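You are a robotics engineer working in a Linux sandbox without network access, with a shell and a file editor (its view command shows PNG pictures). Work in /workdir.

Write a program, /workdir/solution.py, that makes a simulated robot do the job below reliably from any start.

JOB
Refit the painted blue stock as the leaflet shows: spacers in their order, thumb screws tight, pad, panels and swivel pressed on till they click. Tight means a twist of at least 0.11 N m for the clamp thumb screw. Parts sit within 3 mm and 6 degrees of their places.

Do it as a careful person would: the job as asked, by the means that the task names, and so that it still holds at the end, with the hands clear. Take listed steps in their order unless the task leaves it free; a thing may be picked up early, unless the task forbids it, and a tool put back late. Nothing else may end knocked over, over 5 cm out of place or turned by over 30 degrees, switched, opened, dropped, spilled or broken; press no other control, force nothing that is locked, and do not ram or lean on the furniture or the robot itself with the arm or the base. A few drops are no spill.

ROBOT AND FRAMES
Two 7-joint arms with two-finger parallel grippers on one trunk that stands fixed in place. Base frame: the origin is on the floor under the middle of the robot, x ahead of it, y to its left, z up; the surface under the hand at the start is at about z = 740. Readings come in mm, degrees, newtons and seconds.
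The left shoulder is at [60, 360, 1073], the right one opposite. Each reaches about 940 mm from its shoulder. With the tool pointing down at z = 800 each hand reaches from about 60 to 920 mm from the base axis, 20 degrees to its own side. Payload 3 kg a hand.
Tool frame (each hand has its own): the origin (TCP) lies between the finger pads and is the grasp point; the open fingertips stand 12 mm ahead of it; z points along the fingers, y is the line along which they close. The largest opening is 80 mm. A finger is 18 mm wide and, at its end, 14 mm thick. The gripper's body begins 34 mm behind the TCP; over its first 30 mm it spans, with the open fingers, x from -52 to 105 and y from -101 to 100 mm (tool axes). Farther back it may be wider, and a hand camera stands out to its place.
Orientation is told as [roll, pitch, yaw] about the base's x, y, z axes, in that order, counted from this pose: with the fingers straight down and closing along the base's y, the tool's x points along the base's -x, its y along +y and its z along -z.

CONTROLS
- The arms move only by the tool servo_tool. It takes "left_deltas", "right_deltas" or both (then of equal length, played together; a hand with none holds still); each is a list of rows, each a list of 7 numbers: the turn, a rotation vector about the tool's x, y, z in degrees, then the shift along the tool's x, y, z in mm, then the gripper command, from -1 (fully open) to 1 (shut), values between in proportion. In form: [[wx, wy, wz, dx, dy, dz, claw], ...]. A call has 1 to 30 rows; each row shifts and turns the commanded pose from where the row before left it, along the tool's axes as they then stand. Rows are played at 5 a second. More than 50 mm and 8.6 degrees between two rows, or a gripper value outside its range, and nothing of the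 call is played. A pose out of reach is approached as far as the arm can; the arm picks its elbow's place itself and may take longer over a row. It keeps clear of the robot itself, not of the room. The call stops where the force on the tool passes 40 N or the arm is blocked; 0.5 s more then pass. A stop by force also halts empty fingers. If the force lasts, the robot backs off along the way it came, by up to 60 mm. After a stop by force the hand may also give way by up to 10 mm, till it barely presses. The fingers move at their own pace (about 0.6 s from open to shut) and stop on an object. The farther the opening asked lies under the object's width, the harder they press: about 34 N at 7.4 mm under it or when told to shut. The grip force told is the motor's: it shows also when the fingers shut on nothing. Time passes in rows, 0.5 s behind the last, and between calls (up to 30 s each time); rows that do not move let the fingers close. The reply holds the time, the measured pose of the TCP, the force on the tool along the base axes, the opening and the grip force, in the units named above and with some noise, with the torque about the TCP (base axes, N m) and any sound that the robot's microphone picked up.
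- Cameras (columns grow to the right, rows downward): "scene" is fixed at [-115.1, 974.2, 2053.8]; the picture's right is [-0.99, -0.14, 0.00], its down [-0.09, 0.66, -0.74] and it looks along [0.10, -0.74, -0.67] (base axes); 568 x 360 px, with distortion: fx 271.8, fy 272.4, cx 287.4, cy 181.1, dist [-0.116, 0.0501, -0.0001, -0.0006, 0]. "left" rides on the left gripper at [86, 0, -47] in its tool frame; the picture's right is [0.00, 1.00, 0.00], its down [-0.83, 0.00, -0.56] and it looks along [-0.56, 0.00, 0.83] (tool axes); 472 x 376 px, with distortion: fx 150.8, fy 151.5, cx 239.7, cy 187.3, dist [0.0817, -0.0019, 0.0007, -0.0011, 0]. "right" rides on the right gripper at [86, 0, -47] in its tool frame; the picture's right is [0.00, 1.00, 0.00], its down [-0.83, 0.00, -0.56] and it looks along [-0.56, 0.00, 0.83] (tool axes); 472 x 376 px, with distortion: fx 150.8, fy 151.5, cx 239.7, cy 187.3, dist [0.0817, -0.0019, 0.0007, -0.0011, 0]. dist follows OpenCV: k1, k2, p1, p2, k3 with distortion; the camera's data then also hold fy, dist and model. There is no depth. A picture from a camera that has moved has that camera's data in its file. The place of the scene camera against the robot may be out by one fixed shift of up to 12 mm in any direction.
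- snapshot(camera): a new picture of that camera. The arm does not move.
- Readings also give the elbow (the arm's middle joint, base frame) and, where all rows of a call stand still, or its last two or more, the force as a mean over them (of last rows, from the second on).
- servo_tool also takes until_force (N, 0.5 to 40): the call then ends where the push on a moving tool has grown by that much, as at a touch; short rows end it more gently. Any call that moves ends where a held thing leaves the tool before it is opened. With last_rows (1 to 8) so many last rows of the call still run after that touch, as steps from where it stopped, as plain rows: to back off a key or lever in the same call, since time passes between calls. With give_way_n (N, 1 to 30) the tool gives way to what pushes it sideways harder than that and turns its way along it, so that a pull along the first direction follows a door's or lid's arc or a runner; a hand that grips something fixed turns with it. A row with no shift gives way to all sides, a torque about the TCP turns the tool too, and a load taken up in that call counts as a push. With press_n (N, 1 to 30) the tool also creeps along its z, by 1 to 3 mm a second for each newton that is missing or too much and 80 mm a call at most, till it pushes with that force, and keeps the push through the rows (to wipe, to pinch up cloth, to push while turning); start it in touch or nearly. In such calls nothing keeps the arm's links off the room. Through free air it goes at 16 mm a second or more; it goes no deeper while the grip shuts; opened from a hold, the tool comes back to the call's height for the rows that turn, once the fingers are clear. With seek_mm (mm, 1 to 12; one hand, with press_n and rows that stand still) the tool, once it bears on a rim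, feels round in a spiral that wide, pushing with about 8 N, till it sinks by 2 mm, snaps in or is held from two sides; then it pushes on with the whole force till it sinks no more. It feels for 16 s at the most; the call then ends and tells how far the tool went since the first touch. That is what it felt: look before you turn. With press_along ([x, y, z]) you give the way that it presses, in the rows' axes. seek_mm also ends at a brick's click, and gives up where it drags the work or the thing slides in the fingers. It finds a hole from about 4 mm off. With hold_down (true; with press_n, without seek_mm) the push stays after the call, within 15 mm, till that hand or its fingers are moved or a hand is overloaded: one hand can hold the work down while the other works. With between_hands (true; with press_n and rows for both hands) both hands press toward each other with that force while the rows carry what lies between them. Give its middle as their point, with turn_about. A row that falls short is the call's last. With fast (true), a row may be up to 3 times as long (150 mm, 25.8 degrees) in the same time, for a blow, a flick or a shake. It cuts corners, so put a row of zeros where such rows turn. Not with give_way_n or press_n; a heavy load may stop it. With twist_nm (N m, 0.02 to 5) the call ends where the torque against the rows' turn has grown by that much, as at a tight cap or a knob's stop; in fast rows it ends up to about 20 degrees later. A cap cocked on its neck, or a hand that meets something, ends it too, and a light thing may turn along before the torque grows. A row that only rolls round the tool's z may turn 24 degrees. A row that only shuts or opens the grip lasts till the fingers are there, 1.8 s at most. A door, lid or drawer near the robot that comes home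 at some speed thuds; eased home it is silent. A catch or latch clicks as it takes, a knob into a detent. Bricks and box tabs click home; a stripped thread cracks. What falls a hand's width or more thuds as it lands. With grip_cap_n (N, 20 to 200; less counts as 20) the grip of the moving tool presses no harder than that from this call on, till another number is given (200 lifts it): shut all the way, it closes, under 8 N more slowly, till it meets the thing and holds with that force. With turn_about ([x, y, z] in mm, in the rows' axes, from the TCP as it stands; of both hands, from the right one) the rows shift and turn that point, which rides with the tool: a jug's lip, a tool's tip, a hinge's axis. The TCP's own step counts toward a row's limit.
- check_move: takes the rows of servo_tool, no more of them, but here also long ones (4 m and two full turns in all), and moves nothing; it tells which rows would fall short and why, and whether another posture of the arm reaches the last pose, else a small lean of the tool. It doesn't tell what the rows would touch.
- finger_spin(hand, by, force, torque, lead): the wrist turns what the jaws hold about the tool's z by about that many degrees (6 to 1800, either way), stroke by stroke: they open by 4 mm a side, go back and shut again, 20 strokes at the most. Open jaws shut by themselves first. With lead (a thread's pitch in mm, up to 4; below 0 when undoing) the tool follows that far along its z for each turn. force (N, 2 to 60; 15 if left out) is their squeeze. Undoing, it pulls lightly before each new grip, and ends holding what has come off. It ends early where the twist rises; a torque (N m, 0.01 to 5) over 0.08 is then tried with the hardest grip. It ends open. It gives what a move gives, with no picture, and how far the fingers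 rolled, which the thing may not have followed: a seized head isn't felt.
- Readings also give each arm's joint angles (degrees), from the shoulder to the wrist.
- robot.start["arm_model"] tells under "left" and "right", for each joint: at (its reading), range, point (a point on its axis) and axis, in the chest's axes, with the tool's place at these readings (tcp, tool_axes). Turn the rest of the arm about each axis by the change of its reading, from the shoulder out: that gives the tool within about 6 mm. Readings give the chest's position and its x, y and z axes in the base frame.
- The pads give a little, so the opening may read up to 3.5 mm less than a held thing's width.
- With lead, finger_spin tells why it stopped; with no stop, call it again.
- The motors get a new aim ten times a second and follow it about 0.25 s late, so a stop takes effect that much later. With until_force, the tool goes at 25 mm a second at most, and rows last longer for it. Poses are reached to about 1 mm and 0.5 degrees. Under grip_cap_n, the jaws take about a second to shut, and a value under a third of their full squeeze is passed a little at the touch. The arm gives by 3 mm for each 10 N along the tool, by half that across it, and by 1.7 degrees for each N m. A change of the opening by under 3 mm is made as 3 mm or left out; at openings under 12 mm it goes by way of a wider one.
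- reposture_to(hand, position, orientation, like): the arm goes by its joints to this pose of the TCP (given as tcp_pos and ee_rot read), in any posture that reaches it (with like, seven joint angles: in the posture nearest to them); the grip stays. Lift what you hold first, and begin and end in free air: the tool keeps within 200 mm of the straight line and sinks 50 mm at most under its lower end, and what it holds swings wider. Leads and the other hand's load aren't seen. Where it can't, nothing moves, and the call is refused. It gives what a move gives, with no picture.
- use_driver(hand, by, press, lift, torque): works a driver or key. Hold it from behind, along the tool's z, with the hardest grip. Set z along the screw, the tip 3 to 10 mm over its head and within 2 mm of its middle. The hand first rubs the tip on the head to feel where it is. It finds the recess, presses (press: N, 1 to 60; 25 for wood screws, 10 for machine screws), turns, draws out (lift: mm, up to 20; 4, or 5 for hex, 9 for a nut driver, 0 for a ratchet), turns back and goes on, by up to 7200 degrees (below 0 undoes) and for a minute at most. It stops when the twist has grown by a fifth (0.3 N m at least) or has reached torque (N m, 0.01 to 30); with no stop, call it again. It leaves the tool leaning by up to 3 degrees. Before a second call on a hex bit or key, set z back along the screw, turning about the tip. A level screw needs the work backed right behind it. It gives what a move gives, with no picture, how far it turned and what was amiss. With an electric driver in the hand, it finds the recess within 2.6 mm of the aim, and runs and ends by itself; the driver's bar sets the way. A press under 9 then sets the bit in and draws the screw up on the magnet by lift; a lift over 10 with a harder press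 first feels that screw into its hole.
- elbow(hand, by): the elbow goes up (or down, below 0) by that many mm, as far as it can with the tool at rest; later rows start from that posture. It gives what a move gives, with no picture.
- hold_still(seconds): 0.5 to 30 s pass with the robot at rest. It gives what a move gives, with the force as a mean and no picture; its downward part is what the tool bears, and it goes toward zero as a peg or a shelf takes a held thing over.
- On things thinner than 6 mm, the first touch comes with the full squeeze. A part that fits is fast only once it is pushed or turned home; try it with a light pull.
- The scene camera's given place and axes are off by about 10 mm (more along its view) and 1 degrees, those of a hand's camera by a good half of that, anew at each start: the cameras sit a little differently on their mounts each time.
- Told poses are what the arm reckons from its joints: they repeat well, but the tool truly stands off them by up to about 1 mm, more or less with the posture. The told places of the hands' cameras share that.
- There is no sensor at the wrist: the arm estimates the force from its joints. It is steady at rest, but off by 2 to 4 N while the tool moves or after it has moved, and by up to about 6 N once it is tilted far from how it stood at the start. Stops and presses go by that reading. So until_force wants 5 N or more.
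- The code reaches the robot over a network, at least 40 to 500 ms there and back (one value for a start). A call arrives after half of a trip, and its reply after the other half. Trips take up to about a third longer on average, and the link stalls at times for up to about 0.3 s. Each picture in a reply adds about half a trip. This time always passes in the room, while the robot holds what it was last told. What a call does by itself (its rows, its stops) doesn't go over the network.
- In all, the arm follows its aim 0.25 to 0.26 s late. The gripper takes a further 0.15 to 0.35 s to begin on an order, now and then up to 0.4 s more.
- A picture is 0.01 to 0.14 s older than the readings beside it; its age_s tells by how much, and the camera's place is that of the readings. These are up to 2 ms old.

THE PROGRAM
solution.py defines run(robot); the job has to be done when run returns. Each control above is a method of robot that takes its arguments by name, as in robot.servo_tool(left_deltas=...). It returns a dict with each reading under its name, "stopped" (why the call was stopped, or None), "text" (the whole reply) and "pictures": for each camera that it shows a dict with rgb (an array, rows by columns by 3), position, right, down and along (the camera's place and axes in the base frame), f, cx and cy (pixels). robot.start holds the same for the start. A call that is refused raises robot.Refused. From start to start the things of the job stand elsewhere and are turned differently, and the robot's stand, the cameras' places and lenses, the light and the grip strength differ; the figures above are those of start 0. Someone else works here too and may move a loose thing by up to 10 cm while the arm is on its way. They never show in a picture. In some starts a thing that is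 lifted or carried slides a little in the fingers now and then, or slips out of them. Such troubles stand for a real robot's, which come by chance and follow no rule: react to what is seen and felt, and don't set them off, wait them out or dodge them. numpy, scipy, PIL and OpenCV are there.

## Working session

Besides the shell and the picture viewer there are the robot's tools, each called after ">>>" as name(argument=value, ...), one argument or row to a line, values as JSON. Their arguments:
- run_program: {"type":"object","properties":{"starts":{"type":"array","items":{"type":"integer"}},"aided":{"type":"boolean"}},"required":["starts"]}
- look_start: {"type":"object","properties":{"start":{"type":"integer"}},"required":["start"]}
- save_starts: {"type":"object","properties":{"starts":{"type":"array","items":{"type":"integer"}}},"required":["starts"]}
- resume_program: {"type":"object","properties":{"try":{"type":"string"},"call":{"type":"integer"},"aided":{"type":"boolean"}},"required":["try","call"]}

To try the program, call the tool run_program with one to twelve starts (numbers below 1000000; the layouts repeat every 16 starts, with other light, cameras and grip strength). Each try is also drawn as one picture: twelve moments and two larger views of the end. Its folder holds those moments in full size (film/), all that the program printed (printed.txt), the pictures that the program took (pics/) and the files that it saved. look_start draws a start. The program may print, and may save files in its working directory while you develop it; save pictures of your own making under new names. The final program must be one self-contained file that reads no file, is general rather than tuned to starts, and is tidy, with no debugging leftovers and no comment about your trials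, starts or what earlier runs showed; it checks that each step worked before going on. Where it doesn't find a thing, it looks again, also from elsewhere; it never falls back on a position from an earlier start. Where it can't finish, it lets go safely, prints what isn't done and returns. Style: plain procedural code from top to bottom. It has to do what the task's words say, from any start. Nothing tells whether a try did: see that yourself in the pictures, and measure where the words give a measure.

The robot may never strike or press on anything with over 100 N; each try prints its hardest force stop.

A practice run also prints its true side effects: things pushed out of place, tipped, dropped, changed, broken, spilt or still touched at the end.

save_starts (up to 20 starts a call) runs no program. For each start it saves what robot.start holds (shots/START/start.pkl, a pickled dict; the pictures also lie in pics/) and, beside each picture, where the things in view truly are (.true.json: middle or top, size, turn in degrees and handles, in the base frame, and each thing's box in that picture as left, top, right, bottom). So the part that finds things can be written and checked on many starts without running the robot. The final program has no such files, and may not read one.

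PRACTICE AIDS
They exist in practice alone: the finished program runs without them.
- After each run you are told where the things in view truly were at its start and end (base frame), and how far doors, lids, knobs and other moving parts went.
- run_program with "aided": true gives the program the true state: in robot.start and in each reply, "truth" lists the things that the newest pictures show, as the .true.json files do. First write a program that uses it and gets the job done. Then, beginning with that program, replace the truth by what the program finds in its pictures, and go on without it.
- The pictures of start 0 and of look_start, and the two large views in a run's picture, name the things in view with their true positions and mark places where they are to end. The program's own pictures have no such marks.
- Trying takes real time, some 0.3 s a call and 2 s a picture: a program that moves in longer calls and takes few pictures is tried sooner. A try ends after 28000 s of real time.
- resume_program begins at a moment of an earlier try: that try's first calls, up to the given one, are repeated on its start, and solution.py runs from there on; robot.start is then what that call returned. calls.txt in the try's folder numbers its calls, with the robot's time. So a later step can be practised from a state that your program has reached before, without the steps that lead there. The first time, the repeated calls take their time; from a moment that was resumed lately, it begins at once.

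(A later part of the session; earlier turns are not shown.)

```bash
cd /workdir && cat src/b_motion.py src/c_vision.py
```

```text
# ---------------------------------------------------------------- moving the arms

STIFFNESS = 2.2


def call(name, **arguments):
    S["reply"] = getattr(S["robot"], name)(**arguments)
    S["clicks"] += any(line.startswith("heard") and ("snap" in line or "click" in line)
                       for line in S["reply"]["text"].split("\n"))
    return S["reply"]


def tool(hand):
    reply = S["reply"]
    R = Rotation.from_euler("xyz", reply[hand + "_ee_rot"], degrees=True).as_matrix()
    return np.array(reply[hand + "_tcp_pos"], float), R @ DOWN


def force(hand):
    return np.array(S["reply"][hand + "_ft_force"], float)


def opening(hand):
    return S["reply"][hand + "_grip_width"]


def other(hand):
    return HANDS[hand == "left"]


def take_pose_as_aim(hand):
    S["command"][hand] = S["aim"][hand] = tool(hand)


def row(hand, spin=(0, 0, 0), shift=(0, 0, 0)):
    return [*map(float, spin), *map(float, shift), float(np.clip(1 - S["jaws"][hand] / 40, -1, 1))]


def rows_between(hand, start, end, step, spin=8.0):
    whole = angle_of(start[1].T @ end[1])
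    count = max(1, math.ceil(max(np.linalg.norm(end[0] - start[0]) / step, np.linalg.norm(whole) / spin)))
    shift = (end[0] - start[0]) / count
    return [row(hand, whole / count, (start[1] @ turn(whole * i / count)).T @ shift) for i in range(count)]


def move(hand, p, R=None, jaws=None, step=45.0, guard=None, rest=0, via=()):
    """Moves along straight lines; with guard it ends at a touch. Returns whether it was stopped."""
    start = S["command"][hand]
    p = np.asarray(p, float)
    R = S["aim"][hand][1] if R is None else R
    if jaws is not None:
        S["jaws"][hand] = jaws
    poses = [start, *via, (p, R)]
    rows = [r for a, b in zip(poses, poses[1:]) for r in rows_between(hand, a, b, step)] + [row(hand)] * rest
    extra = {"until_force": guard} if guard else {}
    for first in range(0, len(rows), 30):
        stopped = call("servo_tool", **{hand + "_deltas": rows[first:first + 30]}, **extra)["stopped"]
        if stopped:
            break
    now = tool(hand)
    if stopped:
        way = p - start[0]
        gentle = guard and "changed by" in stopped and not via and np.linalg.norm(angle_of(start[1].T @ R)) < 1.5
        reached = start[0] + way * ((now[0] - start[0]) @ way) / max(way @ way, 1e-9)
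        S["command"][hand] = (reached, R) if gentle else now
        S["aim"][hand] = (S["command"][hand][0], R if gentle else now[1])
        return True
    miss, twist = now[0] - p, angle_of(R.T @ now[1])
    far = np.linalg.norm(miss) > 1.5 or np.linalg.norm(twist) > 1.5
    share = 1.0 if far else 0.5
    S["command"][hand] = (p + share * miss, R @ turn(share * twist))
    S["aim"][hand] = (p, R)
    return False


def shift(hand, by, **options):
    return move(hand, S["aim"][hand][0] + by, **options)


def settle(hand, p, R=None, **options):
    """Moves, then corrects the small miss that is left. Returns whether it was stopped."""
    stopped = move(hand, p, R, **options)
    for _ in range(4):
        now = tool(hand)
        twist = np.linalg.norm(angle_of(S["aim"][hand][1].T @ now[1]))
        if stopped or (np.abs(now[0] - p).max() < 0.45 and twist < 0.35):
            break
        stopped = move(hand, p, guard=options.get("guard"))
    return stopped


def feel(hand, by, limit=5.0, step=1.5):
    """Creeps on until a touch; the aim then lies where the tool has got to. Returns how far that is."""
    start, R = S["aim"][hand]
    shift(hand, by, step=step, guard=limit)
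    went = (tool(hand)[0] - start) @ unit(by)
    S["aim"][hand] = (start + went * unit(by), R)
    return went


def press(hand, way, newtons, **options):
    R = S["aim"][hand][1]
    call("servo_tool", **{hand + "_deltas": [row(hand)] * 3}, press_n=newtons,
         press_along=[float(v) for v in R.T @ way], **options)
    S["aim"][hand] = (tool(hand)[0], R)
    S["command"][hand] = (tool(hand)[0] + way * newtons / STIFFNESS, R)


def shift_both(left, right, step=3.0):
    count = max(1, math.ceil(max(np.linalg.norm(left), np.linalg.norm(right)) / step))
    rows = {}
    for hand, by in zip(HANDS, (left, right)):
        p, R = S["command"][hand]
        rows[hand + "_deltas"] = [row(hand, shift=R.T @ by / count)] * count + [row(hand)] * 2
        S["command"][hand] = S["aim"][hand] = (p + by, R)
    if call("servo_tool", **rows)["stopped"]:
        raise Trouble("the two hands were stopped")


def both_places():
    return np.array([tool(hand)[0] for hand in HANDS])


def both_forces():
    return np.array([force(hand) for hand in HANDS])


def settle_both(goals, across):
    """Brings both hands to their goals and leaves their squeeze, along across, as it is."""
    for attempt in range(5):
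        misses = goals - both_places()
        misses += np.outer((misses @ across).mean() - misses @ across, across)
        if attempt and np.abs(misses).max() < 0.45:
            break
        shift_both(*misses)


def grip(hand, jaws):
    S["jaws"][hand] = jaws
    call("servo_tool", **{hand + "_deltas": [row(hand)]})
    return opening(hand)


def check_grip(hand):
    if hand in S["held"]:
        name, _, width, _ = S["held"][hand]
        if "left the tool" in (S["reply"]["stopped"] or "") or abs(opening(hand) - width) > 3:
            S["held"][hand][2] = math.inf
            raise Trouble("the %s has slipped" % name)


# ---------------------------------------------------------------- pictures and silhouette fitting

def view_of(picture, camera, **more):
    """Bundles a picture with what is needed to project into it."""
    u, _, vt = np.linalg.svd(np.array([picture["right"], picture["down"], picture["along"]], float).T)
    return dict(camera=camera, told=(np.array(picture["position"], float), u @ vt), maps={},
                rgb=cv2.GaussianBlur(np.asarray(picture["rgb"], np.float32), (0, 0), 0.6), dist=picture["dist"],
                f=vec(picture["f"], picture["fy"]), middle=vec(picture["cx"], picture["cy"]), **more)


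def snap(hand):
    picture = S["robot"].snapshot(camera=hand)["pictures"][hand]
    return view_of(picture, hand, tool=tool(hand), jaws=opening(hand))


def eye(view, change=0.0):
    """Pose of the camera with the correction of its mount."""
    mount = S["mount"][view["camera"]] + change
    return chain(view["told"], (mount[:3], turn(mount[3:])))


def pixels(view, local):
    """Pixel places of points given in the camera's axes."""
    flat = local[..., :2] / np.maximum(local[..., 2:], 1.0)
    x, y = flat[..., 0], flat[..., 1]
    k1, k2, p1, p2 = view["dist"][:4]
    r2 = np.minimum(x * x + y * y, 6.0)
    gain = 1 + k1 * r2 + k2 * r2 * r2
    bent = [x * gain + 2 * p1 * x * y + p2 * (r2 + 2 * x * x), y * gain + p1 * (r2 + 2 * y * y) + 2 * p2 * x * y]
    return np.stack(bent, -1) * view["f"] + view["middle"]


def project(view, points):
    return pixels(view, at(inverse(eye(view)), points))


def sample(image, uv, outside=0.0):
    uv = np.clip(uv, -50, 2000).astype(np.float32).reshape(-1, uv.shape[-2], 2)
    return cv2.remap(image, uv, None, cv2.INTER_LINEAR, borderValue=outside)


def tint(view, mixes):
    """One-channel picture in which a thing of this colour is bright."""
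    if mixes not in view["maps"]:
        colours, table = view["rgb"] / S["white"][view["camera"]], np.array(mixes)
        view["maps"][mixes] = (colours @ table[:, :3].T + table[:, 3]).min(2).astype(np.float32)
    return view["maps"][mixes]


def along_edges(view, corners, seen_from, spacing=3.0):
    """Evenly spaced points on a closed polygon, with the edge that each lies on."""
    following = np.roll(corners, -1, 0)
    uv = np.clip(pixels(view, at(seen_from, corners)), -300, 800)
    ends = np.concatenate([[0], np.cumsum(np.linalg.norm(np.roll(uv, -1, 0) - uv, axis=1))])
    steps = np.linspace(0, ends[-1], max(8, int(ends[-1] / spacing)), endpoint=False)
    edge = np.clip(np.searchsorted(ends, steps, "right") - 1, 0, len(corners) - 1)
    share = (steps - ends[edge]) / np.maximum(np.diff(ends)[edge], 1e-9)
    way = following[edge] - corners[edge]
    return corners[edge] + share[:, None] * way, way


def hull_of(view, piece, seen_from):
    """Points on the silhouette of a convex piece, with their edge directions."""
    local = at(seen_from, piece)
    flat = local[:, :2] / np.maximum(local[:, 2:], 1.0)
    order = cv2.convexHull(flat.astype(np.float32), returnPoints=False)[:, 0]
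    return along_edges(view, piece[order], seen_from)


def paint(view, mask, pieces, pose):
    seen_from = chain(inverse(eye(view)), pose)
    for piece in pieces:
        if at(seen_from, piece)[:, 2].max() > 5:
            uv = pixels(view, at(seen_from, hull_of(view, piece, seen_from)[0]))
            cv2.fillPoly(mask, [np.round(np.clip(uv, -3000, 3000) * 8).astype(np.int32)], 1, shift=3)
    return mask


def covered(view, things=()):
    """Mask of what the hand's own fingers and the given (shape, pose) pairs hide."""
    if "fingers" not in view["maps"]:
        mask = np.zeros(view["rgb"].shape[:2], np.uint8)
        if "tool" in view:
            paint(view, mask, finger_pieces(view["jaws"]), view["tool"])
            mask[GRIPPER_ROW:] = 1
        view["maps"]["fingers"] = mask
    mask = view["maps"]["fingers"].copy()
    for shape, pose in things:
        paint(view, mask, shape["pieces"], pose)
    return cv2.dilate(mask, np.ones((5, 5), np.uint8))


def contour(view, shape, pose, hidden):
    """Visible silhouette points in the shape's axes, their pixels and their outward normals."""
    seen_from = chain(inverse(eye(view)), pose)
    own = np.zeros_like(hidden)
    if "outline" in shape:
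        points, ways = along_edges(view, shape["outline"], seen_from)
        sight = points - inverse(seen_from)[0]
        sight /= np.linalg.norm(sight, axis=1, keepdims=True)
        facing_away = (np.cross(Z, ways) * sight).sum(1) / np.linalg.norm(ways, axis=1) > 0.03
        points, ways = points[facing_away], ways[facing_away]
    else:
        points, ways = map(np.concatenate, zip(*(hull_of(view, piece, seen_from) for piece in shape["pieces"])))
        paint(view, own, shape["pieces"], pose)
    local = at(seen_from, points)
    uv = pixels(view, local)
    tangent = pixels(view, at(seen_from, points + 0.01 * ways)) - uv
    normal = tangent[:, ::-1] * vec(1, -1) / np.maximum(np.linalg.norm(tangent, axis=1, keepdims=True), 1e-9)
    if not len(uv):
        return points, uv, normal
    free = (sample(hidden, uv + 2 * normal, 1)[0] + sample(hidden, uv - 2 * normal, 1)[0] == 0) & (local[:, 2] > 15)
    free &= sample(own, uv + 2 * normal)[0] == 0
    return points[free], uv[free], normal[free]


def find_edges(image, uv, normal, reach):
    """Offset and strength of the steepest fall of brightness along each normal."""
    steps = np.arange(-math.ceil(2 * reach) - 3, math.ceil(2 * reach) + 4) * 0.5
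    line = uv[:, None] + steps[:, None] * normal[:, None]
    side = normal[:, None, ::-1] * vec(1, -1)
    profile = sum(sample(image, line + k * side, np.nan) for k in (-1, 0, 1)) / 3
    fall = np.nan_to_num(profile[:, :-4] - profile[:, 4:])
    steps, inner = steps[3:-3], fall[:, 1:-1]
    peak = (inner >= fall[:, :-2]) & (inner > fall[:, 2:])
    best = np.argmax(inner * peak * np.exp(-0.5 * (steps / reach) ** 2), axis=1)
    rows = np.arange(len(uv))
    before, top, after = (fall[rows, best + k] for k in range(3))
    fine = 0.25 * (before - after) / np.minimum(before - 2 * top + after, -1e-6)
    return steps[best] + np.clip(fine, -0.5, 0.5), np.maximum(top, 0) * peak[rows, best]


def nudged(pose, change):
    return pose[0] + change[:3], turn(change[3:6]) @ pose[1]


def fit(shape, pose, views, masks, play, reaches=(6, 4, 2.5, 1.5, 1.5), mount_play=0.0):
    """Moves a shape until its silhouette lies on the edges in the views.

    play holds the expected errors of the pose (shift, then turn, along the base axes); with
    mount_play the camera's mount is corrected as well. Returns the pose and the share of the
    silhouette that found an edge.
    """
    play = np.concatenate([play, [0.3], mount_play * vec(1, 1, 1, 0.12, 0.12, 0.12)])
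    loose = np.flatnonzero(play)
    total, support = np.zeros(13), 0.0
    for reach in reaches:
        slopes, misses, weights = [], [], []
        for view, mask in zip(views, masks):
            points, uv, normal = contour(view, shape, pose, mask)
            if len(points) < 4:
                continue
            offset, strength = find_edges(tint(view, shape["tint"]), uv, normal, reach)
            local = at(inverse(eye(view)), at(pose, points))
            slope = np.stack([((pixels(view, local + 0.05 * axis) - uv) * normal).sum(1) for axis in (X, Y, Z)], 1) / 0.05
            world = slope @ eye(view)[1].T
            slopes.append(np.hstack([world, np.radians(np.cross(points @ pose[1].T, world)), np.ones((len(uv), 1)),
                                     -slope, np.radians(np.cross(slope, local))]))
            misses.append(offset - total[6])
            weights.append(np.clip(strength / shape["contrast"], 0, 1) ** 2)
        if not slopes:
            return pose, 0.0
        slopes, misses, weights = np.vstack(slopes)[:, loose], np.concatenate(misses), np.concatenate(weights)
        change = np.zeros(13)
        for scale in (reach, reach / 2, reach / 4, reach / 4):
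            trust = weights / (1 + ((misses - slopes @ change[loose]) / scale) ** 2)
            normal_matrix = slopes.T @ (slopes * trust[:, None]) + np.diag(play[loose] ** -2.0)
            change[loose] = np.linalg.solve(normal_matrix, slopes.T @ (trust * misses) - total[loose] / play[loose] ** 2)
        pose, total = nudged(pose, change), total + change
        if mount_play:
            S["mount"][views[0]["camera"]] = S["mount"][views[0]["camera"]] + change[7:]
        support = np.mean(np.sqrt(weights) * np.exp(-0.5 * ((misses - slopes @ change[loose]) / 0.7) ** 2))
    return pose, support
```

```bash
cd /workdir && cat src/d_shapes.py src/e_scene.py
```

```text
# ---------------------------------------------------------------- shapes
# A part's axes are those of the stock once the part is seated. Its "tint" is the least of some mixes of
# red, green, blue and a constant, the colours taken against the board's beige; in it the part is bright.
# A grip is a closing axis, a place for the TCP, the width there and a cost.

def box(x, y, z):
    return np.array([(a, b, c) for a in x for b in y for c in z], float)


def skin(x, y, z, spacing):
    """Points on the faces of a box."""
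    grids = [np.linspace(low, high, math.ceil((high - low) / spacing) + 1) for low, high in (x, y, z)]
    points = box(*grids)
    return points[(np.isin(points[:, 0], x) | np.isin(points[:, 1], y) | np.isin(points[:, 2], z))]


def slab(length, width, radius, layers):
    """Convex body over a rounded rectangle; layers are pairs of height and inset."""
    arc = np.radians(np.linspace(0, 90, 5))
    return np.vstack([np.c_[sx * (length / 2 - radius + (radius - inset) * np.cos(arc)),
                            sy * (width / 2 - radius + (radius - inset) * np.sin(arc)), np.full(5, z)]
                      for z, inset in layers for sx in (-1, 1) for sy in (-1, 1)])


def rod(start, end, radius):
    start, end = vec(*start), vec(*end)
    way = unit(end - start)
    across = unit(np.cross(way, X if abs(way[0]) < 0.7 else Y))
    ring = [radius * turn(way * angle) @ across for angle in range(0, 360, 24)]
    return np.vstack([start + ring, end + ring])


def prism(corners, low, high):
    return np.array([(x, y, z) for x, y in corners for z in (low, high)], float)


def shape_of(pieces, tint, contrast=0.15, unseen=(), **more):
    points = np.vstack([*pieces, *unseen])
    return dict(pieces=pieces, tint=tint, contrast=contrast, points=points,
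                hull=skin(*zip(points.min(0), points.max(0)), 9), **more)


TABLE, BOARD, AXIS, TOP = 740.0, 752.0, 785.0, 804.0
COOL = ((-1.05, 0.0, 0.85, 0.0),)
DARK = ((-1.05, 0.0, 0.42, 0.21), (0.9, 0.0, -0.7, 0.03))
STEEL = ((-1.05, 0.0, 0.85, 0.0), (0.9, 0.0, -0.7, 0.1))
ON_EDGE = turn(90 * X)

OUTLINE = np.array([
    (68.4, -166.7), (-64.9, -166.9), (-64.8, -142.2), (-45.1, -138.8), (-45.1, -10.5), (-61.6, -6.9), (-60.3, 30.3),
    (-56.1, 33.7), (-25.2, 29.6), (-7.4, 40.7), (-4.9, 48.9), (-6.4, 64.9), (-12.5, 70.9), (-46.4, 85.1),
    (-67.3, 114.5), (-68.5, 166.6), (-36.2, 166.4), (-33.3, 137.7), (-6.3, 123.5), (56.1, 128.0), (61.7, 123.4),
    (59.1, 68.7), (47.5, 41.8)])
BUTT, COMB, ROD_TIPS, ROD_MIDDLE = -167.5, -45.7, -205.0, 1.8
STOCK = shape_of(
    [prism(OUTLINE[list(corners)], -19, 19) for corners in
     ((0, 1, 2, 3), (0, 3, 4, 8, 9, 22), (4, 5, 6, 7, 8), (9, 10, 11, 12, 18, 19, 20, 21, 22), (12, 13, 14, 17, 18),
      (14, 15, 16, 17))] + [rod((ROD_MIDDLE + x, BUTT, 0), (ROD_MIDDLE + x, ROD_TIPS, 0), 3) for x in (-37.5, 37.5)],
    COOL, 0.25, outline=np.c_[OUTLINE, np.full(len(OUTLINE), 18.5)])


def plate(width, layers, tint, contrast, colour, seat, home):
    grips = [(Y, (x, 0, 20), width - 0.8, abs(x) / 3) for x in (0, -20, 20)]
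    return shape_of([slab(134, 38.5, 15, layers) @ ON_EDGE], tint, contrast, kind="plate", colour=colour, grips=grips,
                    angles=(0, 0), spins=[], seat=(ROD_MIDDLE, seat, 0), clear=-25 * Y, thickness=width,
                    home=(9, home, 771.5))


def thumb_screw(y):
    pieces = [slab(25.6, 25.6, 12.8, ((-5.8, 0), (3.8, 0), (5.8, 2))),
              rod((0, 0, -6), (0, 0, -14), 6.2), rod((0, 0, -14), (0, 0, -30.8), 2.7)]
    by_rim = [(turn(yaw * Z) @ Y, (0, 0, 0), 25.5, min(abs(yaw), 20) / 4) for yaw in (0, 8, -8, 16, -16, 60, -60)]
    by_faces = [(Z, (0, 0, 0), 11, 0), (turn(-23 * Y) @ Z, (1.5, 0, -3.6), 11, 1)]
    return shape_of(pieces, DARK, kind="screw", colour="dark", angles=(-8, 53), seat=(-25.7, y, 35.7), clear=5.5 * Z,
                    grips=by_rim + by_faces, spins=[turn(yaw * Z) for yaw in range(30, 360, 30)], rest=turn(-67 * Y))


SPACER = ((-3.8, 0), (3.8, 0))
SPACERS = ("white spacer", "grey spacer", "orange spacer")
SCREWS = ("first thumb screw", "second thumb screw")
PARTS = {
    SPACERS[0]: dict(plate(8, SPACER, ((-0.4, 0.0, 0.9, 0.0),), 0.15, "white", BUTT - 4, -407),
                     lit=box((-52, 52), (-3, 3), (19,))),
    SPACERS[1]: plate(8, SPACER, COOL, 0.1, "grey", BUTT - 12, -302),
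    SPACERS[2]: plate(8, SPACER, ((1.05, -0.96, -0.25, 0.0),), 0.15, "orange", BUTT - 20, -354.5),
    "recoil pad": plate(25.5, ((-12.6, 3), (-8.6, 0), (12.6, 0)), DARK, 0.15, "dark", BUTT - 37, -460.5),
    "cheek rest": shape_of(
        [np.vstack([box((x,), (-59.5, 59.5), (-z, z)) for x, z in ((16, 17.7), (0, 17.7), (-12.3, 11.5), (-14.5, 2))]),
         rod((16, -39, 0), (63.3, -39, 0), 3.9), rod((16, 39, 0), (63.3, 39, 0), 3.9)],
        COOL, unseen=[box((0, 16), (-59, 59), (-19, 19))], kind="cheek", colour="blue", angles=(0, 0),
        grips=[(X, (0.75, y, 4), 30.6, abs(y) / 3) for y in (0, -15, 15)],
        spins=[], seat=(COMB - 16, -74.5, 0), clear=-35 * X),
    SCREWS[0]: thumb_screw(-35.5),
    SCREWS[1]: thumb_screw(-113.5),
    "rubber panel": shape_of(
        [slab(58, 38, 12, ((0, 3), (3, 0), (9, 0), (12.2, 3)))], DARK, unseen=[box((-20, 20), (-3, 3), (-8,))],
        kind="panel", colour="dark", thickness=12, angles=(-30, 30),
        grips=[(X, (0, y, 12), 56.5, abs(y) / 2) for y in (0, -8, 8)] + [(Y, (x, 0, 12), 37, 3 + abs(x) / 4) for x in (0, -13, 13)],
        spins=[turn(180 * Z)], seat=(24.0, 98.4, 19), clear=3.5 * Z),
    "carbon panel": shape_of(
        [slab(32, 110, 7.5, ((3.5, 0), (7.8, 0), (9.2, 1.5)))], DARK,
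        unseen=[box((-3, 3), (-38, 38), (-8,)), box((-16, 16), (-55, 55), (0,))], kind="panel", colour="dark",
        thickness=9, angles=(-23, 23), grips=[(X, (0, y, 11.5), 31, abs(y) / 6) for y in (0, -15, 15, -30, 30)],
        spins=[turn(180 * Z)], seat=(24.3, -47.5, 19), clear=3.5 * Z),
    "swivel": shape_of(
        [rod((0, 0, 5), (0, 0, 7.2), 7), rod((0, -14.5, 25), (0, 14.5, 25), 1.9)], STEEL, 0.1,
        unseen=[rod((0, 0, -15.5), (0, 0, 5), 5), box((-2, 2), (-19, 19), (12, 22))], kind="swivel", colour="grey",
        grips=[(turn(facet * Z) @ X, (0, 0, 8.5), 12.8, 0) for facet in (11.25, -11.25)] + [(Y, (0, 0, 22), 37, 30)],
        angles=(-30, 30), spins=[turn(180 * Z)], seat=(32.3, -144.4, 25.5), clear=0 * Z, home=(-157, 202.5, 779.5))}

# How each part looks after it has fallen over: the tilts to try, its height then, and the grips for taking it up.
# Such a grip is a closing axis, the way of the fingers, a place for the TCP and the width there.
LOOP = [(0, y * side, z) for side in (1, -1) for y, z in ((6, 3), (17.3, 9), (17.3, 21.5), (14, 25))[::side]]
OVER = [turn(180 * Y)]
FALLEN = {
    **{name: dict(PARTS[name], tilts=[turn(tilt * X) for tilt in (90, 72, 108)], height=4, lit=PARTS[name]["pieces"][0],
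                  grips=[(Z, -Y, (x, 9.5, 0), 38) for x in (-45, 45)]) for name in SPACERS},
    **{name: dict(PARTS[name], tilts=OVER, height=6,
                  grips=[(turn(yaw * Z) @ Y, Z, (0, 0, -21), 12) for yaw in range(0, 180, 30)]) for name in SCREWS},
    "cheek rest": dict(PARTS["cheek rest"], core=PARTS["cheek rest"]["pieces"][:1], play="flat", height=15.5,
                       unlit=[rod((46, y, 0), (63.3, y, 0), 3.9) for y in (-39, 39)],
                       grips=[(Y, -X, (48, y, 0), 7.5) for y in (-39, 39)],
                       tilts=[turn(yaw * Z) @ turn(-tilt * Y) for tilt in (90, 122) for yaw in (0, 180)]),
    "rubber panel": dict(PARTS["rubber panel"], tilts=OVER, height=12,
                         grips=[(Y, Z, (x, 0, -1.3), 37) for x in (0, -14, 14)] + [(X, Z, (0, 0, -1.3), 56.5)]),
    "carbon panel": dict(PARTS["carbon panel"], tilts=OVER, height=9,
                         grips=[(X, Z, (0, y, -4.3), 31) for y in (-36, -18, 18, 36)]),
    "swivel": dict(PARTS["swivel"], play="rolling", height=7, tilts=[turn(yaw * Z) @ turn(85 * Y) for yaw in range(0, 360, 30)],
                   pieces=[rod((0, 0, -5.5), (0, 0, 7.2), 6.5), rod((0, 0, -15.5), (0, 0, -5.5), 3.4),
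                           *(rod(a, b, 1.7) for a, b in zip(LOOP, LOOP[1:]))],
                   grips=[(R @ Y, R @ X, R @ vec(-7.5, 0, -8.5), 12.8) for R in (turn(roll * Z) for roll in (0, -18, 18))])}

WORK_BOARD = box((-200, 108), (-502, 356), (TABLE, BOARD))
FIXTURES = [box((-172, -142), (182, 337), (BOARD, 772)), box((-72, -21), (266, 288), (BOARD, 764)),
            box((43, 64), (227, 328), (BOARD, 764)), box((-111, -99), (-393, -291), (BOARD, 764))]
FIXTURES += [box((-36, 54), (y - 13, y + 13), (BOARD, 764)) for y in (-302, -354.5, -407)]
PEGS = [rod((x, y, BOARD), (x, y, 788), 7.5)
        for x, y in ((-70, 14), (-77, 152), (-53, 174), (34, 133), (70, 97), (73, -140))]
NEIGHBOUR = [box((14, 330), (376, 700), (TABLE, 753)), box((60, 330), (425, 700), (TABLE, 800)),
             box((200, 330), (385, 700), (TABLE, 920))]
LEAFLET = [box((8 * i, 260), (-222, 222), (TABLE, TABLE + 11 * i + 6)) for i in range(25)]

GRIPPER_ROW = 335
CAMERA, SIGHT = vec(86, 0, -47), vec(-0.562, 0, 0.827)
FINGER = np.vstack([skin((-9, 9), (0, 14), (-3, 12.5), 4.7), skin((-10, 10), (0, 21), (-15, -9), 7),
                    skin((-13, 13), (0, 33), (-35, -25), 9)])
HAND_BODY = np.vstack([skin((-32, 32), (-101, 101), (-70, -33), 10), skin((-56, -25), (-18, 18), (-80, -43), 10),
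                       skin((31, 108), (-18, 18), (-83, -33), 10), skin((-45, 45), (-90, 50), (-230, -110), 25)])


def finger_pieces(jaws):
    """The fingers as the hand's camera sees them."""
    tip = box((-9, 9), (0, 14), (-12, 12.5))
    link = np.vstack([box((-10, 10), (0, 17), (-8,)), box((-16, 16), (0, 45), (-35,))])
    return [(piece + Y * jaws / 2) * vec(1, side, 1) for piece in (tip, link) for side in (-1, 1)]


def hand_points(*openings):
    fingers = np.vstack([FINGER + Y * jaws / 2 for jaws in openings])
    return np.vstack([fingers, fingers * vec(1, -1, 1), HAND_BODY])


# ---------------------------------------------------------------- finding things in pictures

CORNER, EXTENT = vec(-330, -660), vec(780, 1280)
TABLE_FRONT, TABLE_END = -240.0, -578.0
GOOD = 0.2
PLAY = {"screw": vec(6, 6, 5, 15, 15, 15), "panel": vec(6, 6, 5, 15, 15, 15), "cheek": vec(6, 6, 3, 1.5, 4, 8),
        "swivel": vec(6, 6, 3, 1.5, 4, 8), "plate": vec(6, 6, 3, 0.3, 4, 8),
        "on the rods": vec(0.2, 6, 0.2, 0.1, 0.1, 0.3), "flat": vec(6, 6, 1, 0.2, 0.2, 8), "rolling": vec(6, 6, 4, 10, 10, 15)}


def bench(p, R=np.eye(3)):
    """Pose in the base frame of a pose in the bench frame."""
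    return chain(S["bench"], (np.asarray(p, float), R))


def on_bench(points):
    return at(inverse(S["bench"]), points)


def seat(name):
    return chain(S["stock"], (vec(*PARTS[name]["seat"]), np.eye(3)))


def grid(height, cell):
    """Points of a level grid over the bench; its rows run along y."""
    rows, columns = np.indices((EXTENT[::-1] / cell).astype(int))
    return np.dstack([CORNER[0] + cell * columns, CORNER[1] + cell * rows, np.full(rows.shape, height)])


def from_the_edge(p):
    """How far a point lies inside the board's edges."""
    place = on_bench(p)
    return min(*(place - WORK_BOARD.min(0))[:2], *(WORK_BOARD.max(0) - place)[:2])


def floor_under(p):
    return BOARD if from_the_edge(p) > 0 else TABLE


def likeness(view, colour):
    """How much each pixel looks like this colour, from 0 to 1."""
    if colour not in view["maps"]:
        red, green, blue = np.moveaxis(view["rgb"] / S["white"][view["camera"]], -1, 0)
        warmth = (red - blue) / (red + blue + 0.1)
        ramps = {"blue": [(-warmth - 0.15) / 0.15],
                 "dark": [(0.9 - red) / 0.2, (0.01 - warmth) / 0.06, (warmth + 0.4) / 0.1],
                 "grey": [(0.0 - warmth) / 0.06, (warmth + 0.4) / 0.1, (1.3 - red) / 0.2],
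                 "white": [(blue - 0.9) / 0.2, (0.01 - warmth) / 0.04, (warmth + 0.3) / 0.1],
                 "paper": [(0.11 - warmth) / 0.08],
                 "orange": [((red - green) / (red + green + 0.1) - 0.17) / 0.08]}[colour]
        view["maps"][colour] = np.prod(np.clip(ramps, 0, 1), axis=0).astype(np.float32)
    return view["maps"][colour]


def laid_out(view, colour, plane, mask):
    """A colour's likeness on the points of a plane, and where the picture shows them."""
    uv = project(view, plane)
    seen = sample(mask, uv, 1) == 0
    return sample(likeness(view, colour), uv) * seen, seen


def match(image, pieces, turns, cell):
    """For each cell, the best agreement of the image with the pieces' footprint, and the index of its turn."""
    size = int((np.linalg.norm(np.vstack(pieces), axis=1).max() + 16) / cell)
    scores = []
    for R in turns:
        inside = np.zeros((2 * size + 1, 2 * size + 1), np.uint8)
        for piece in pieces:
            hull = cv2.convexHull(((piece @ R.T)[:, :2] / cell + size).astype(np.float32))
            cv2.fillConvexPoly(inside, np.round(hull * 8).astype(np.int32), 1, shift=3)
        distance = cv2.distanceTransform(1 - inside, cv2.DIST_L2, 3) * cell
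        ring = (distance > 6) & (distance < 15)
        kernel = (inside / inside.sum() - 0.8 * ring / ring.sum()).astype(np.float32)
        scores.append(cv2.filter2D(image.astype(np.float32), -1, kernel, borderType=cv2.BORDER_CONSTANT))
    return np.max(scores, 0), np.argmax(scores, 0)


def spot_stock(views):
    """Rough pose of the stock from pictures of the whole table, and how well it matched."""
    plane = grid(TOP - 8, 4.0) + 560 * X
    turns = [turn(yaw * Z) for yaw in range(-30, 31, 5)]
    best = (None, 0.0)
    for view in views:
        score, which = match(laid_out(view, "blue", plane, covered(view))[0], STOCK["pieces"][:-2], turns, 4.0)
        cell = np.unravel_index(score.argmax(), score.shape)
        if score[cell] > best[1]:
            best = (vec(*plane[cell][:2], AXIS), turns[which[cell]]), score[cell]
    return best


def board_colour(views):
    strip = at(S["bench"], box(np.arange(-195, -85, 5), np.arange(-490, 350, 5), (BOARD,)))
    colours = []
    for view in views:
        uv = project(view, strip)
        colours.append(sample(view["rgb"], uv)[0][sample(covered(view), uv, 1)[0] == 0])
    return np.median(np.vstack(colours), axis=0)


def spot_leaflet(views):
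    """Pose of the middle of the leaning leaflet's foot, and how well it matched."""
    plane = grid(TABLE, 4.0)
    paper, seen = np.sum([laid_out(view, "paper", at(S["bench"], plane), covered(view, standing()))
                          for view in views], axis=0)
    turns = [turn(yaw * Z) for yaw in np.arange(-27, 27.1, 1.5)]
    score, which = match(paper / np.maximum(seen, 1) * (plane[..., 0] > 116), [box((-4, 20), (-210, 210), (0,))], turns, 4.0)
    score *= (plane[..., 0] < 280) & (abs(plane[..., 1] + 50) < 220)
    cell = np.unravel_index(score.argmax(), score.shape)
    return bench(vec(plane[cell][0] - 12, plane[cell][1], 0), turns[which[cell]]), score[cell]


def on_stock(name, pose):
    """Whether a part in this pose is on its way into its seat, or in it."""
    x, y, z = at(inverse(seat(name)), pose[0])
    return {"plate": abs(x) < 6 and -36 < y < 4 and abs(z) < 4, "cheek": -42 < x < 4 and abs(y) < 5 and abs(z) < 8,
            }.get(PARTS[name]["kind"], math.hypot(x, y) < 4 and -4 < z < 9 and pose[1][2, 2] > 0.9)


def has_fallen(name, pose):
    """Whether a part in this pose lies on its face or its back, where no grip suits its seat."""
    return name in FALLEN and pose[1][2, 2] < (-0.6 if name in SCREWS else 0.6)


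def looks(name, pose):
    return FALLEN[name] if has_fallen(name, pose) else PARTS[name]


def standing(*left_out):
    """The stock, its pegs and all parts that lie somewhere, as (shape, pose) pairs."""
    parts = [(PARTS[name], pose) for name, pose in S["poses"].items() if name not in left_out]
    return [(STOCK, S["stock"]), (dict(pieces=PEGS), S["bench"]), *parts]


def masks_for(name, pose, views):
    """What hides a part or could be taken for it. The stock does neither to a part that sits on its top."""
    things = standing(name)[int(pose[0][2] > TOP - 4):]
    return [covered(view, things) for view in views]


def usual_tilts(name):
    kind = PARTS[name]["kind"]
    if kind == "screw":
        return [turn(yaw * Z) @ turn(80 * Y) for yaw in range(0, 360, 40)]
    tilts = {"cheek": [(0, 0, 0), (0, 0, 180)],
             "panel": [(0, 0, 0), (20, 0, 0), (-20, 0, 0), (0, 20, 0), (0, -20, 0)]}.get(kind, [(0, 0, 0)])
    return [turn(vec(*tilt)) for tilt in tilts]


def open_ground(name, plane, on_top):
    """The points of a grid at which to look for a part: over the stock, or else on the free bench."""
    x, y = plane[..., 0], plane[..., 1]
    if on_top:
        return (abs(x) < 80) & (abs(y + 25) < 200)
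    leaflet = at(inverse(S["leaflet"]), at(S["bench"], plane))
    bare = (x > TABLE_FRONT) & (y > TABLE_END) & (y < 480) & ((y < 415) | (x < 50)) & (x < 260)
    bare &= (leaflet[..., 0] < 0) | (abs(leaflet[..., 1]) > 215)
    return bare & (x < WORK_BOARD[:, 0].max()) if PARTS[name]["colour"] in ("white", "grey") else bare


def candidates(name, views, fallen, on_top):
    """Likely places of a part, from matching its footprint with each picture laid onto the bench: for each, the poses to try."""
    shape = FALLEN[name] if fallen else PARTS[name]
    tilts = shape["tilts"] if fallen else usual_tilts(name)
    rise = shape["height"] if fallen else 19 if shape["kind"] in ("cheek", "plate") else 12
    footprint = shape["pieces"][0] @ tilts[0].T if fallen else shape["pieces"][0]
    turns = [turn(yaw * Z) for yaw in ((0,) if name in SCREWS else range(-84, 90, 12))]
    plane, found = grid(TOP + 10 if on_top else BOARD + min(rise + 4, 13), 3.0), []
    ground = open_ground(name, plane, on_top)
    for view in views:
        camera = on_bench(eye(view)[0])
        steep = np.linalg.norm(plane - camera, axis=2) < 1.5 * (camera[2] - plane[..., 2]) + 30
        image = laid_out(view, shape["colour"], at(S["bench"], plane), covered(view, standing(name)[on_top:]))[0] * ground
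        score, which = match(image, [footprint], turns, 3.0)
        for cell in map(tuple, np.argwhere((score > 0.3) & (score == cv2.dilate(score, np.ones((11, 11), np.uint8))) & steep)):
            ray = plane[cell] - camera
            height = (TOP if on_top else floor_under(at(S["bench"], plane[cell]))) + rise
            found.append((score[cell], bench(camera + ray * (height - camera[2]) / ray[2], turns[which[cell]])))
    poses = []
    for _, pose in sorted(found, key=lambda entry: -entry[0]):
        if all(np.linalg.norm(pose[0] - known[0]) > 18 for known in poses):
            poses.append(pose)
    return [[(p, R @ tilt) for tilt in tilts] for p, R in poses[:4]]


def agreement(shape, pose, views, masks):
    """Share of the silhouette that has the part's colour, less what spills over round it; None if it is hidden."""
    inside, around = [], []
    for view, hidden in zip(views, masks):
        body, whole, unlit = (paint(view, np.zeros_like(hidden), pieces, pose) for pieces in
                              ([shape.get("lit", shape["pieces"][0])], shape["pieces"], shape.get("unlit", [])))
        ring = cv2.dilate(whole, np.ones((9, 9), np.uint8)) > cv2.dilate(whole, np.ones((5, 5), np.uint8))
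        inside.append(likeness(view, shape["colour"])[(hidden == 0) & (body > unlit)])
        around.append(likeness(view, shape["colour"])[(hidden == 0) & (ring | (unlit > 0))])
    inside, around = np.concatenate(inside), np.concatenate(around)
    return inside.mean() - 0.7 * around.mean() if min(len(inside), len(around)) > 30 else None


def supported(name, pose, heights):
    """Whether a part could rest in this pose: neither sunk into the bench nor hanging in the air."""
    points = at(pose, PARTS[name]["points"])
    sunk = max(floor_under(p) - p[2] for p in points[np.argsort(points[:, 2])[:8]])
    askew = PARTS[name]["kind"] == "panel" and -0.97 < pose[1][2, 2] < 0
    allowed = 4 if has_fallen(name, pose) else 6
    return on_stock(name, pose) or (sunk < allowed and not askew and clearance(heights, pose, PARTS[name]["hull"]) < 5)


def best_fit(name, guesses, views):
    """Fits a part from each guess. Returns the best pose and its score."""
    def remoteness(view):
        return np.linalg.norm(eye(view)[0] - place) + 1000.0 * sample(covered(view), project(view, [place]), 1)[0, 0]

    def scored(guess, reaches):
        pose, support = fit(shape, guess, near, masks, play, reaches)
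        odds = (1 if supported(name, pose, heights) else 0.5) * (0.75 if pose[1][2, 2] < -0.9 else 1)
        return pose, odds * support * (agreement(shape, pose, near, masks) or 0)

    shape, place, heights = looks(name, guesses[0]), guesses[0][0], widened(height_map(name), 4)
    near = sorted(views, key=remoteness)[:3]
    near = near[:2] + [view for view in near[2:] if remoteness(view) < 300]
    masks = masks_for(name, guesses[0], near)
    on_rods = name in SPACERS and on_stock(name, guesses[0])
    play = PLAY["on the rods" if on_rods else shape.get("play", shape["kind"])]
    if "core" in shape:
        core = dict(shape, pieces=shape["core"])
        guesses = [fit(core, guess, near, masks, play, (14, 10, 6))[0] for guess in guesses]
    rough = sorted((scored(guess, (7, 5, 4, 2.5)) for guess in guesses), key=lambda result: -result[1])
    return max((scored(pose, (3, 2, 1.5)) for pose, _ in rough[:3]), key=lambda result: result[1])


def recognise(name, views):
    """The best pose for a part in these pictures, and its score. After a mishap it may lie any way, even on the stock."""
    upset = name in S["upset"] and name in FALLEN
    ways = (False, True) if upset else (False,)
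    levels = ways if PARTS[name]["kind"] in ("screw", "panel", "swivel") else (False,)
    results = [best_fit(name, guesses, views)
               for fallen, on_top in itertools.product(ways, levels) for guesses in candidates(name, views, fallen, on_top)]
    return max(results, key=lambda result: result[1], default=(None, 0.0))
```

```bash
cd /workdir && cat src/g_look.py src/h_handle.py
```

```text
# ---------------------------------------------------------------- looking

STOCK_SIGHTS = ((0, 0, 0, 210), (60, 0, 0, 210), (0, 0, -25, 200), (0, -25, 0, 170), (-60, 0, 15, 190),
                (-120, 0, 0, 210), (-180, 0, -45, 210))
STATIONS = {"left": ((-130, 80, 15), (20, 130, 0), (20, 330, 0), (-130, 310, 15)),
            "right": ((-130, -140, 15), (20, -300, 0), (-130, -400, 15))}
STATION_SHIFTS = ((0, 0, 0), (-30, 60, -35), (25, -60, -35))
CLOSE_PLACES = ((-15, 55, 125), (-70, 0, 125), (-15, -55, 125))
BIG_FIRST = ("cheek rest", "recoil pad", *SPACERS, "carbon panel", "rubber panel", *SCREWS, "swivel")


def camera_pose(hand, place, R):
    """Tool pose with the camera at this place, or as much higher as is safe."""
    pose = (place - R @ CAMERA, R)
    return raised(pose, free_height(hand, [pose], 80))


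def look(hand, pose):
    """A list with the picture from this tool pose; it is empty where the arm does not reach."""
    if strain(hand, pose) == math.inf or not reachable(hand, [pose]):
        return []
    travel(hand, *pose, 80)
    shift(hand, 0.0, rest=1)
    return [snap(hand)]


def close_views(hand, centre):
    """Pictures of a point from three sides, with the hand turned the way that lets it come nearest."""
    def cost(poses):
        return sum(min(strain(hand, pose), 60) + (pose[0][2] - centre[2]) / 4 for pose in poses)

    choices = [[camera_pose(hand, centre + turn(yaw * Z) @ place, upright(yaw, 0, pitch)) for place in CLOSE_PLACES]
               for yaw, pitch in ((0, 0), (0, -12), (50, 0), (-50, 0), (95, 0), (-95, 0))]
    poses = min(choices, key=cost)
    nearest_first = sorted((poses, poses[::-1]), key=lambda order: np.linalg.norm(order[0][0] - tool(hand)[0]))[0]
    views = [view for pose in nearest_first for view in look(hand, pose)]
    if len(views) < 2:
        raise Trouble("the %s hand cannot get a close look" % hand)
    return views


def place_bench(stock):
    S["stock"] = stock
    S["bench"] = stock[0] * vec(1, 1, 0), turn(heading(stock[1][:, 0]) * Z)
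    S["leaflet"], S["leaflet score"] = bench(vec(125, -50, 0)), 0.3


def find_stock():
    start = S["robot"].start["pictures"]
    views = [view_of(start[hand], hand, tool=tool(hand), jaws=opening(hand)) for hand in HANDS if hand in start]
    for hand, y in (("left", 150), ("right", -150), ("left", 350), ("right", -350), (None, None)):
        pose, score = spot_stock(views)
        if score > 0.5:
            return place_bench(pose)
        if hand:
            move(other(hand), vec(450, -500 * SIDE[hand], 1100), upright())
            move(hand, vec(520, y, 1100), upright(), rest=1)
            views = [snap(hand)]
    raise Trouble("the stock is nowhere to be seen")


def calibrate(hand):
    """Finds how the hand's camera sits on its mount, and the stock with it, from all round the stock."""
    take_over(hand)
    for attempt in range(3):
        target = at(S["stock"], vec(0, -52 + (40 - 15 * attempt) * SIDE[hand], 19))
        views = []
        for yaw, roll, pitch, far in STOCK_SIGHTS:
            turns = [upright(SIDE[hand] * yaw, SIDE[hand] * roll, share * pitch) for share in (1, 0.7)]
            poses = [camera_pose(hand, target - far * R @ SIGHT, R) for R in turns]
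            views += look(hand, poses[0] if strain(hand, poses[0]) < math.inf else poses[1])
        S["mount"][hand], S["white"][hand] = np.zeros(6), board_colour(views)
        rough = spot_stock(views[:1])[0] or S["stock"]
        pose, support = fit(STOCK, rough, views, [covered(view) for view in views], vec(5, 5, 2, 0.5, 0.5, 2),
                            (10, 8, 6, 4, 2.5, 1.5, 1.5, 1.5), mount_play=5)
        if support > 0.6:
            return place_bench(pose)
    raise Trouble("the %s camera could not be checked against the stock" % hand)


def loose():
    return [name for name in BIG_FIRST if name in S["poses"] and name not in S["done"]]


def shows(view, name):
    """Whether a picture shows most of a part's place from well above."""
    pose = S["poses"][name]
    sight = eye(view)[0] - pose[0]
    uv = project(view, at(pose, PARTS[name]["pieces"][0]))
    return np.linalg.norm(sight) < 1.5 * sight[2] and np.mean(sample(masks_for(name, pose, [view])[0], uv, 1) == 0) > 0.6


def forget_missing(views, names):
    """Forgets the places of parts that these pictures show to be gone. Returns whether there were any."""
    gone = []
    for name in names:
        pose, near = S["poses"][name], [view for view in views if shows(view, name)]
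        if near and name != "swivel" and not on_stock(name, pose):
            share = agreement(looks(name, pose), pose, near, masks_for(name, pose, near))
            if share is not None and share < 0.08:
                gone.append(name)
    for name in gone:
        del S["poses"][name]
    return bool(gone)


def survey():
    """Looks over the whole bench for the leaflet and for the parts that are not where they were."""
    views, aside = [], STATION_SHIFTS[S["surveys"] % len(STATION_SHIFTS)]
    S["surveys"] += 1
    S["stale"] = False
    for hand in sorted(HANDS, key=lambda hand: abs(tool(hand)[0][1])):
        take_over(hand)
        for x, y, pitch in STATIONS[hand]:
            views += look(hand, camera_pose(hand, bench(vec(x, y, 985) + aside)[0], upright(0, 0, pitch)))
    leaflet, score = spot_leaflet(views)
    if score > S["leaflet score"]:
        S["leaflet"], S["leaflet score"] = leaflet, score
    forget_missing(views, loose())
    for name in BIG_FIRST:
        if name not in S["poses"]:
            pose, score = recognise(name, views)
            if score > GOOD / 2:
                S["poses"][name] = pose


def refit_stock(views):
    """Updates the stock's pose; the parts on it ride along."""
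    masks = [covered(view, standing()[1:]) for view in views]
    pose, support = fit(STOCK, S["stock"], views, masks, vec(3, 3, 1, 0.3, 0.3, 2), (7, 5, 3, 2, 1.5, 1.5))
    if support < 0.5:
        raise Trouble("the stock is not where it was")
    for name, part in S["poses"].items():
        if on_stock(name, part):
            S["poses"][name] = chain(pose, chain(inverse(S["stock"]), part))
    S["stock"] = pose


def look_at_seat(hand, name):
    views = close_views(hand, at(S["stock"], vec(0, np.clip(PARTS[name]["seat"][1], -150, 60), 25)))
    refit_stock(views)
    return views


def measure(name, views):
    """Refines a part's pose from close pictures. Returns whether it was there."""
    known = S["poses"][name]
    guesses = [known]
    if not (on_stock(name, known) or has_fallen(name, known)) and PARTS[name]["kind"] in ("screw", "panel", "cheek"):
        level = turn((heading(known[1][:, 0]) if PARTS[name]["kind"] != "screw" else 0) * Z)
        slides = (0, -14, 14, -28, 28) if name == "cheek rest" else (0,)
        guesses += [(known[0] + slide * level[:, 1], level @ tilt) for tilt in usual_tilts(name) for slide in slides]
    pose, score = best_fit(name, guesses, views)
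    if name in S["upset"] or (score < 2 * GOOD and len(guesses) > 1):
        pose, score = max((pose, score), recognise(name, views), key=lambda result: result[1])
    if score < GOOD:
        del S["poses"][name]
        return False
    if PARTS[name]["kind"] == "screw" and abs(pose[1][2, 2]) < 0.9:
        across = unit(np.cross(pose[1][:, 2], Z))
        pose = pose[0], np.c_[np.cross(across, pose[1][:, 2]), across, pose[1][:, 2]]
    S["poses"][name] = pose
    return True


def locate(hand, name):
    """Measures a part from close by, following it where it lies a little way off."""
    for _ in range(3):
        expected = S["poses"][name][0]
        try:
            views = close_views(hand, expected)
        except Trouble:
            del S["poses"][name]
            raise
        if not measure(name, views):
            pose, score = recognise(name, views)
            if score < GOOD / 2:
                break
            S["poses"][name] = pose
        elif np.linalg.norm(S["poses"][name][0] - expected) < 25:
            return
    S["poses"].pop(name, None)
    raise Trouble("the %s is not where it was" % name)


def look_in_hand(hand):
    """Refines the pose of the held part between the fingers, where it may have slid."""
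    check_grip(hand)
    name, held = S["held"][hand][:2]
    if PARTS[name]["kind"] == "plate":
        return
    view = snap(hand)
    view.update(told=chain(inverse(view["tool"]), view["told"]), tool=(np.zeros(3), np.eye(3)))
    roll = 5 if PARTS[name]["kind"] == "panel" else 0.7
    fits = [fit(PARTS[name], (held[0] + slide * Z, held[1]), [view], [covered(view)], vec(0.6, 0.5, 2.5, roll, 2.5, 1),
                (4, 2.5, 1.5, 1.5)) for slide in (0, 3.5, 7)]
    pose, support = max(fits, key=lambda result: result[1] - 0.01 * np.linalg.norm(result[0][0] - held[0]))
    if support > 0.35:
        S["held"][hand][1] = pose


# ---------------------------------------------------------------- handling parts

def hand_for(name):
    """The hand that reaches both the part and its seat the more easily."""
    if PARTS[name]["kind"] == "plate":
        return "right"
    places = [(S["poses"][name][0] + 20 * Z, DOWN), (seat(name)[0] + 20 * Z, DOWN)]
    return min(HANDS, key=lambda hand: max(np.linalg.norm(from_shoulder(hand, place)) for place in places)
               - 60 * (hand == ("right" if name == "cheek rest" else "left")))


def approach(hand, name, p, R, jaws):
    """Lowers the fingers beside a loose part, after a last look whether it is still there.

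    The pose counts as a failure until the caller strikes it off.
    """
    S["failures"].append((p, R))
    travel(hand, p, R, jaws)
    if forget_missing([snap(hand)], [name]):
        raise Trouble("the %s has been moved" % name)
    settle(hand, p, R, guard=9, step=5)
    if np.linalg.norm(tool(hand)[0] - p) > 2.5:
        raise Trouble("the fingers did not get down beside the %s" % name)


def pick(hand, name, grasp):
    approach(hand, name, *chain(S["poses"][name], grasp["pose"]), grasp["jaws"])
    width = grip(hand, 0)
    if abs(width - grasp["width"]) > 3.5:
        grip(hand, grasp["jaws"])
        raise Trouble("the %s was not gripped well" % name)
    S["failures"].pop()
    S["held"][hand] = [name, inverse(grasp["pose"]), width, S["poses"].pop(name)]
    if shift(hand, 12 * Z, step=4):
        check_grip(hand)
        raise Trouble("the %s did not come up" % name)


def holding_pose(hand, pose):
    """Where the tool has to be for the held part to be in this pose."""
    return chain(pose, inverse(S["held"][hand][1]))


def let_go(hand, spread=12.0, aside=0 * Z):
    name, held, width = S["held"].pop(hand)[:3]
    S["poses"][name] = chain(tool(hand), held)
    S["jaws"][hand] = width + spread
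    shift(hand, 0.0, rest=4)
    if aside.any():
        shift(hand, aside)
    shift(hand, 25 * Z, step=8)


def touch_down(hand, pose):
    """Brings the held part down until it bears on what it is to lie on in this pose."""
    travel(hand, *holding_pose(hand, pose))
    look_in_hand(hand)
    p, R = holding_pose(hand, pose)
    if settle(hand, p + 15 * Z, R, guard=9, step=5):
        check_grip(hand)
        raise Trouble("something is in the way of the %s" % S["held"][hand][0])
    feel(hand, -21 * Z)
    check_grip(hand)


def rearrange(hand, name, away=0.0):
    """Carries a part to a free place from which it can go straight to its seat, or else nudges it so that it can
    be gripped. One that has fallen over goes by way of the other hand. Returns whether any of this could be done."""
    if has_fallen(name, S["poses"][name]):
        park(hand)
        stroke, plan = None, rescue(hand, name)
    else:
        stroke = levelling_stroke(hand, name)
        plan = None if stroke else relocation(hand, name, away)
    if plan:
        carry(hand, name, *plan)
        return True
    stroke = stroke or pushing_stroke(hand, name)
    if stroke:
        nudge(hand, name, *stroke)
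    return bool(stroke)


def nudge(hand, name, start, by, after):
    approach(hand, name, *start, 0)
    S["failures"].pop()
    short = np.linalg.norm(by) - feel(hand, by, 7, 4)
    S["poses"][name] = after[0] - short * unit(by) * vec(1, 1, 0), after[1]
    shift(hand, -4 * unit(by) if by[2] == 0 else 4 * Z, step=2)
    shift(hand, 30 * Z, step=10)


def set_aside(name, away=0.0):
    hand = hand_for(name)
    take_over(hand)
    locate(hand, name)
    if not rearrange(hand, name, away):
        raise Trouble("there is no way to move the %s" % name)


def carry(hand, name, grasp, place):
    pick(hand, name, grasp.get("given", grasp))
    if "given" in grasp:
        pass_on(hand, grasp, place)
        hand = other(hand)
    if name == "swivel":
        return drop_in(hand, name)
    touch_down(hand, place)
    let_go(hand)


def pass_on(giver, grasp, place):
    """The other hand comes in from its side and grips the part that the giver holds up; the giver then leaves."""
    taker, name = other(giver), S["held"][giver][0]
    travel(giver, *holding_pose(giver, grasp["meeting"]))
    shift(giver, 0.0, rest=1)
    check_grip(giver)
    p, R = chain(chain(tool(giver), S["held"][giver][1]), grasp["pose"])
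    travel(taker, p - 60 * R[:, 2] + 150 * SIDE[taker] * Y, R, grasp["jaws"])
    missed = move(taker, p - 60 * R[:, 2], step=15) or settle(taker, p, guard=9, step=5) or abs(grip(taker, 0) - grasp["width"]) > 3.5
    if missed:
        S["failures"].append(chain(S["held"][giver][3], grasp["given"]["pose"]))
    else:
        del S["held"][giver]
        S["held"][taker] = [name, inverse(grasp["pose"]), opening(taker), place]
    hand, jaws = (taker, grasp["jaws"]) if missed else (giver, grasp["given"]["jaws"])
    grip(hand, jaws)
    shift(hand, -60 * tool(hand)[1][:, 2], step=8)
    shift(hand, 150 * SIDE[hand] * Y)
    park(hand)
    if missed:
        raise Trouble("the %s was not passed on" % name)


def clear_zones(name):
    """Moves other parts, the small ones first, out of the zones where the hands have yet to work."""
    for stray in loose()[::-1] * 3:
        pose = S["poses"][stray]
        points = on_bench(at(pose, PARTS[stray]["hull"]))[:, :2]
        inside = [((points > zone.min(0)[:2]) & (points < zone.max(0)[:2])).all(1).any() for zone in zones_to_keep(stray)]
        if stray != name and not on_stock(stray, pose) and any(inside):
            set_aside(stray)


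def fetch(hand, name):
    """Takes up a part in a grip that suits its seat; where there is none, it or its neighbour is moved first."""
    for _ in range(8):
        locate(hand, name)
        grasp = direct_grasp(hand, name)
        if grasp:
            return pick(hand, name, grasp)
        if not rearrange(hand, name):
            strays = [(np.linalg.norm(S["poses"][stray][0] - S["poses"][name][0]), stray)
                      for stray in loose() if stray != name and "home" not in PARTS[stray]]
            distance, stray = min(strays, default=(math.inf, None))
            if distance > 140:
                break
            set_aside(stray, 120.0)
            take_over(hand)
    raise Trouble("the %s cannot be gripped for its seat" % name)


def withdraw():
    """After a mishap: notes where a part has dropped, lays back what is still held and takes the hands up."""
    for hand in HANDS:
        take_pose_as_aim(hand)
    for hand in HANDS:
        if hand in S["held"] and abs(opening(hand) - S["held"][hand][2]) > 3:
            name, held, _, origin = S["held"].pop(hand)
            p, R = chain(tool(hand), held)
            drop = 0.0 if on_stock(name, (p, R)) else clearance(height_map(), (p, R), PARTS[name]["hull"])
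            S["poses"][name] = origin if np.linalg.norm((p - origin[0])[:2]) < 10 else (p - max(drop, 0) * Z, R)
            S["upset"].add(name)
        if hand in S["held"]:
            try:
                park(other(hand))
                touch_down(hand, S["held"][hand][3])
            except Trouble:
                feel(hand, -70 * Z, step=3)
            let_go(hand)
        shift(hand, max(0.0, 865 - tool(hand)[0][2]) * Z, step=10)
```

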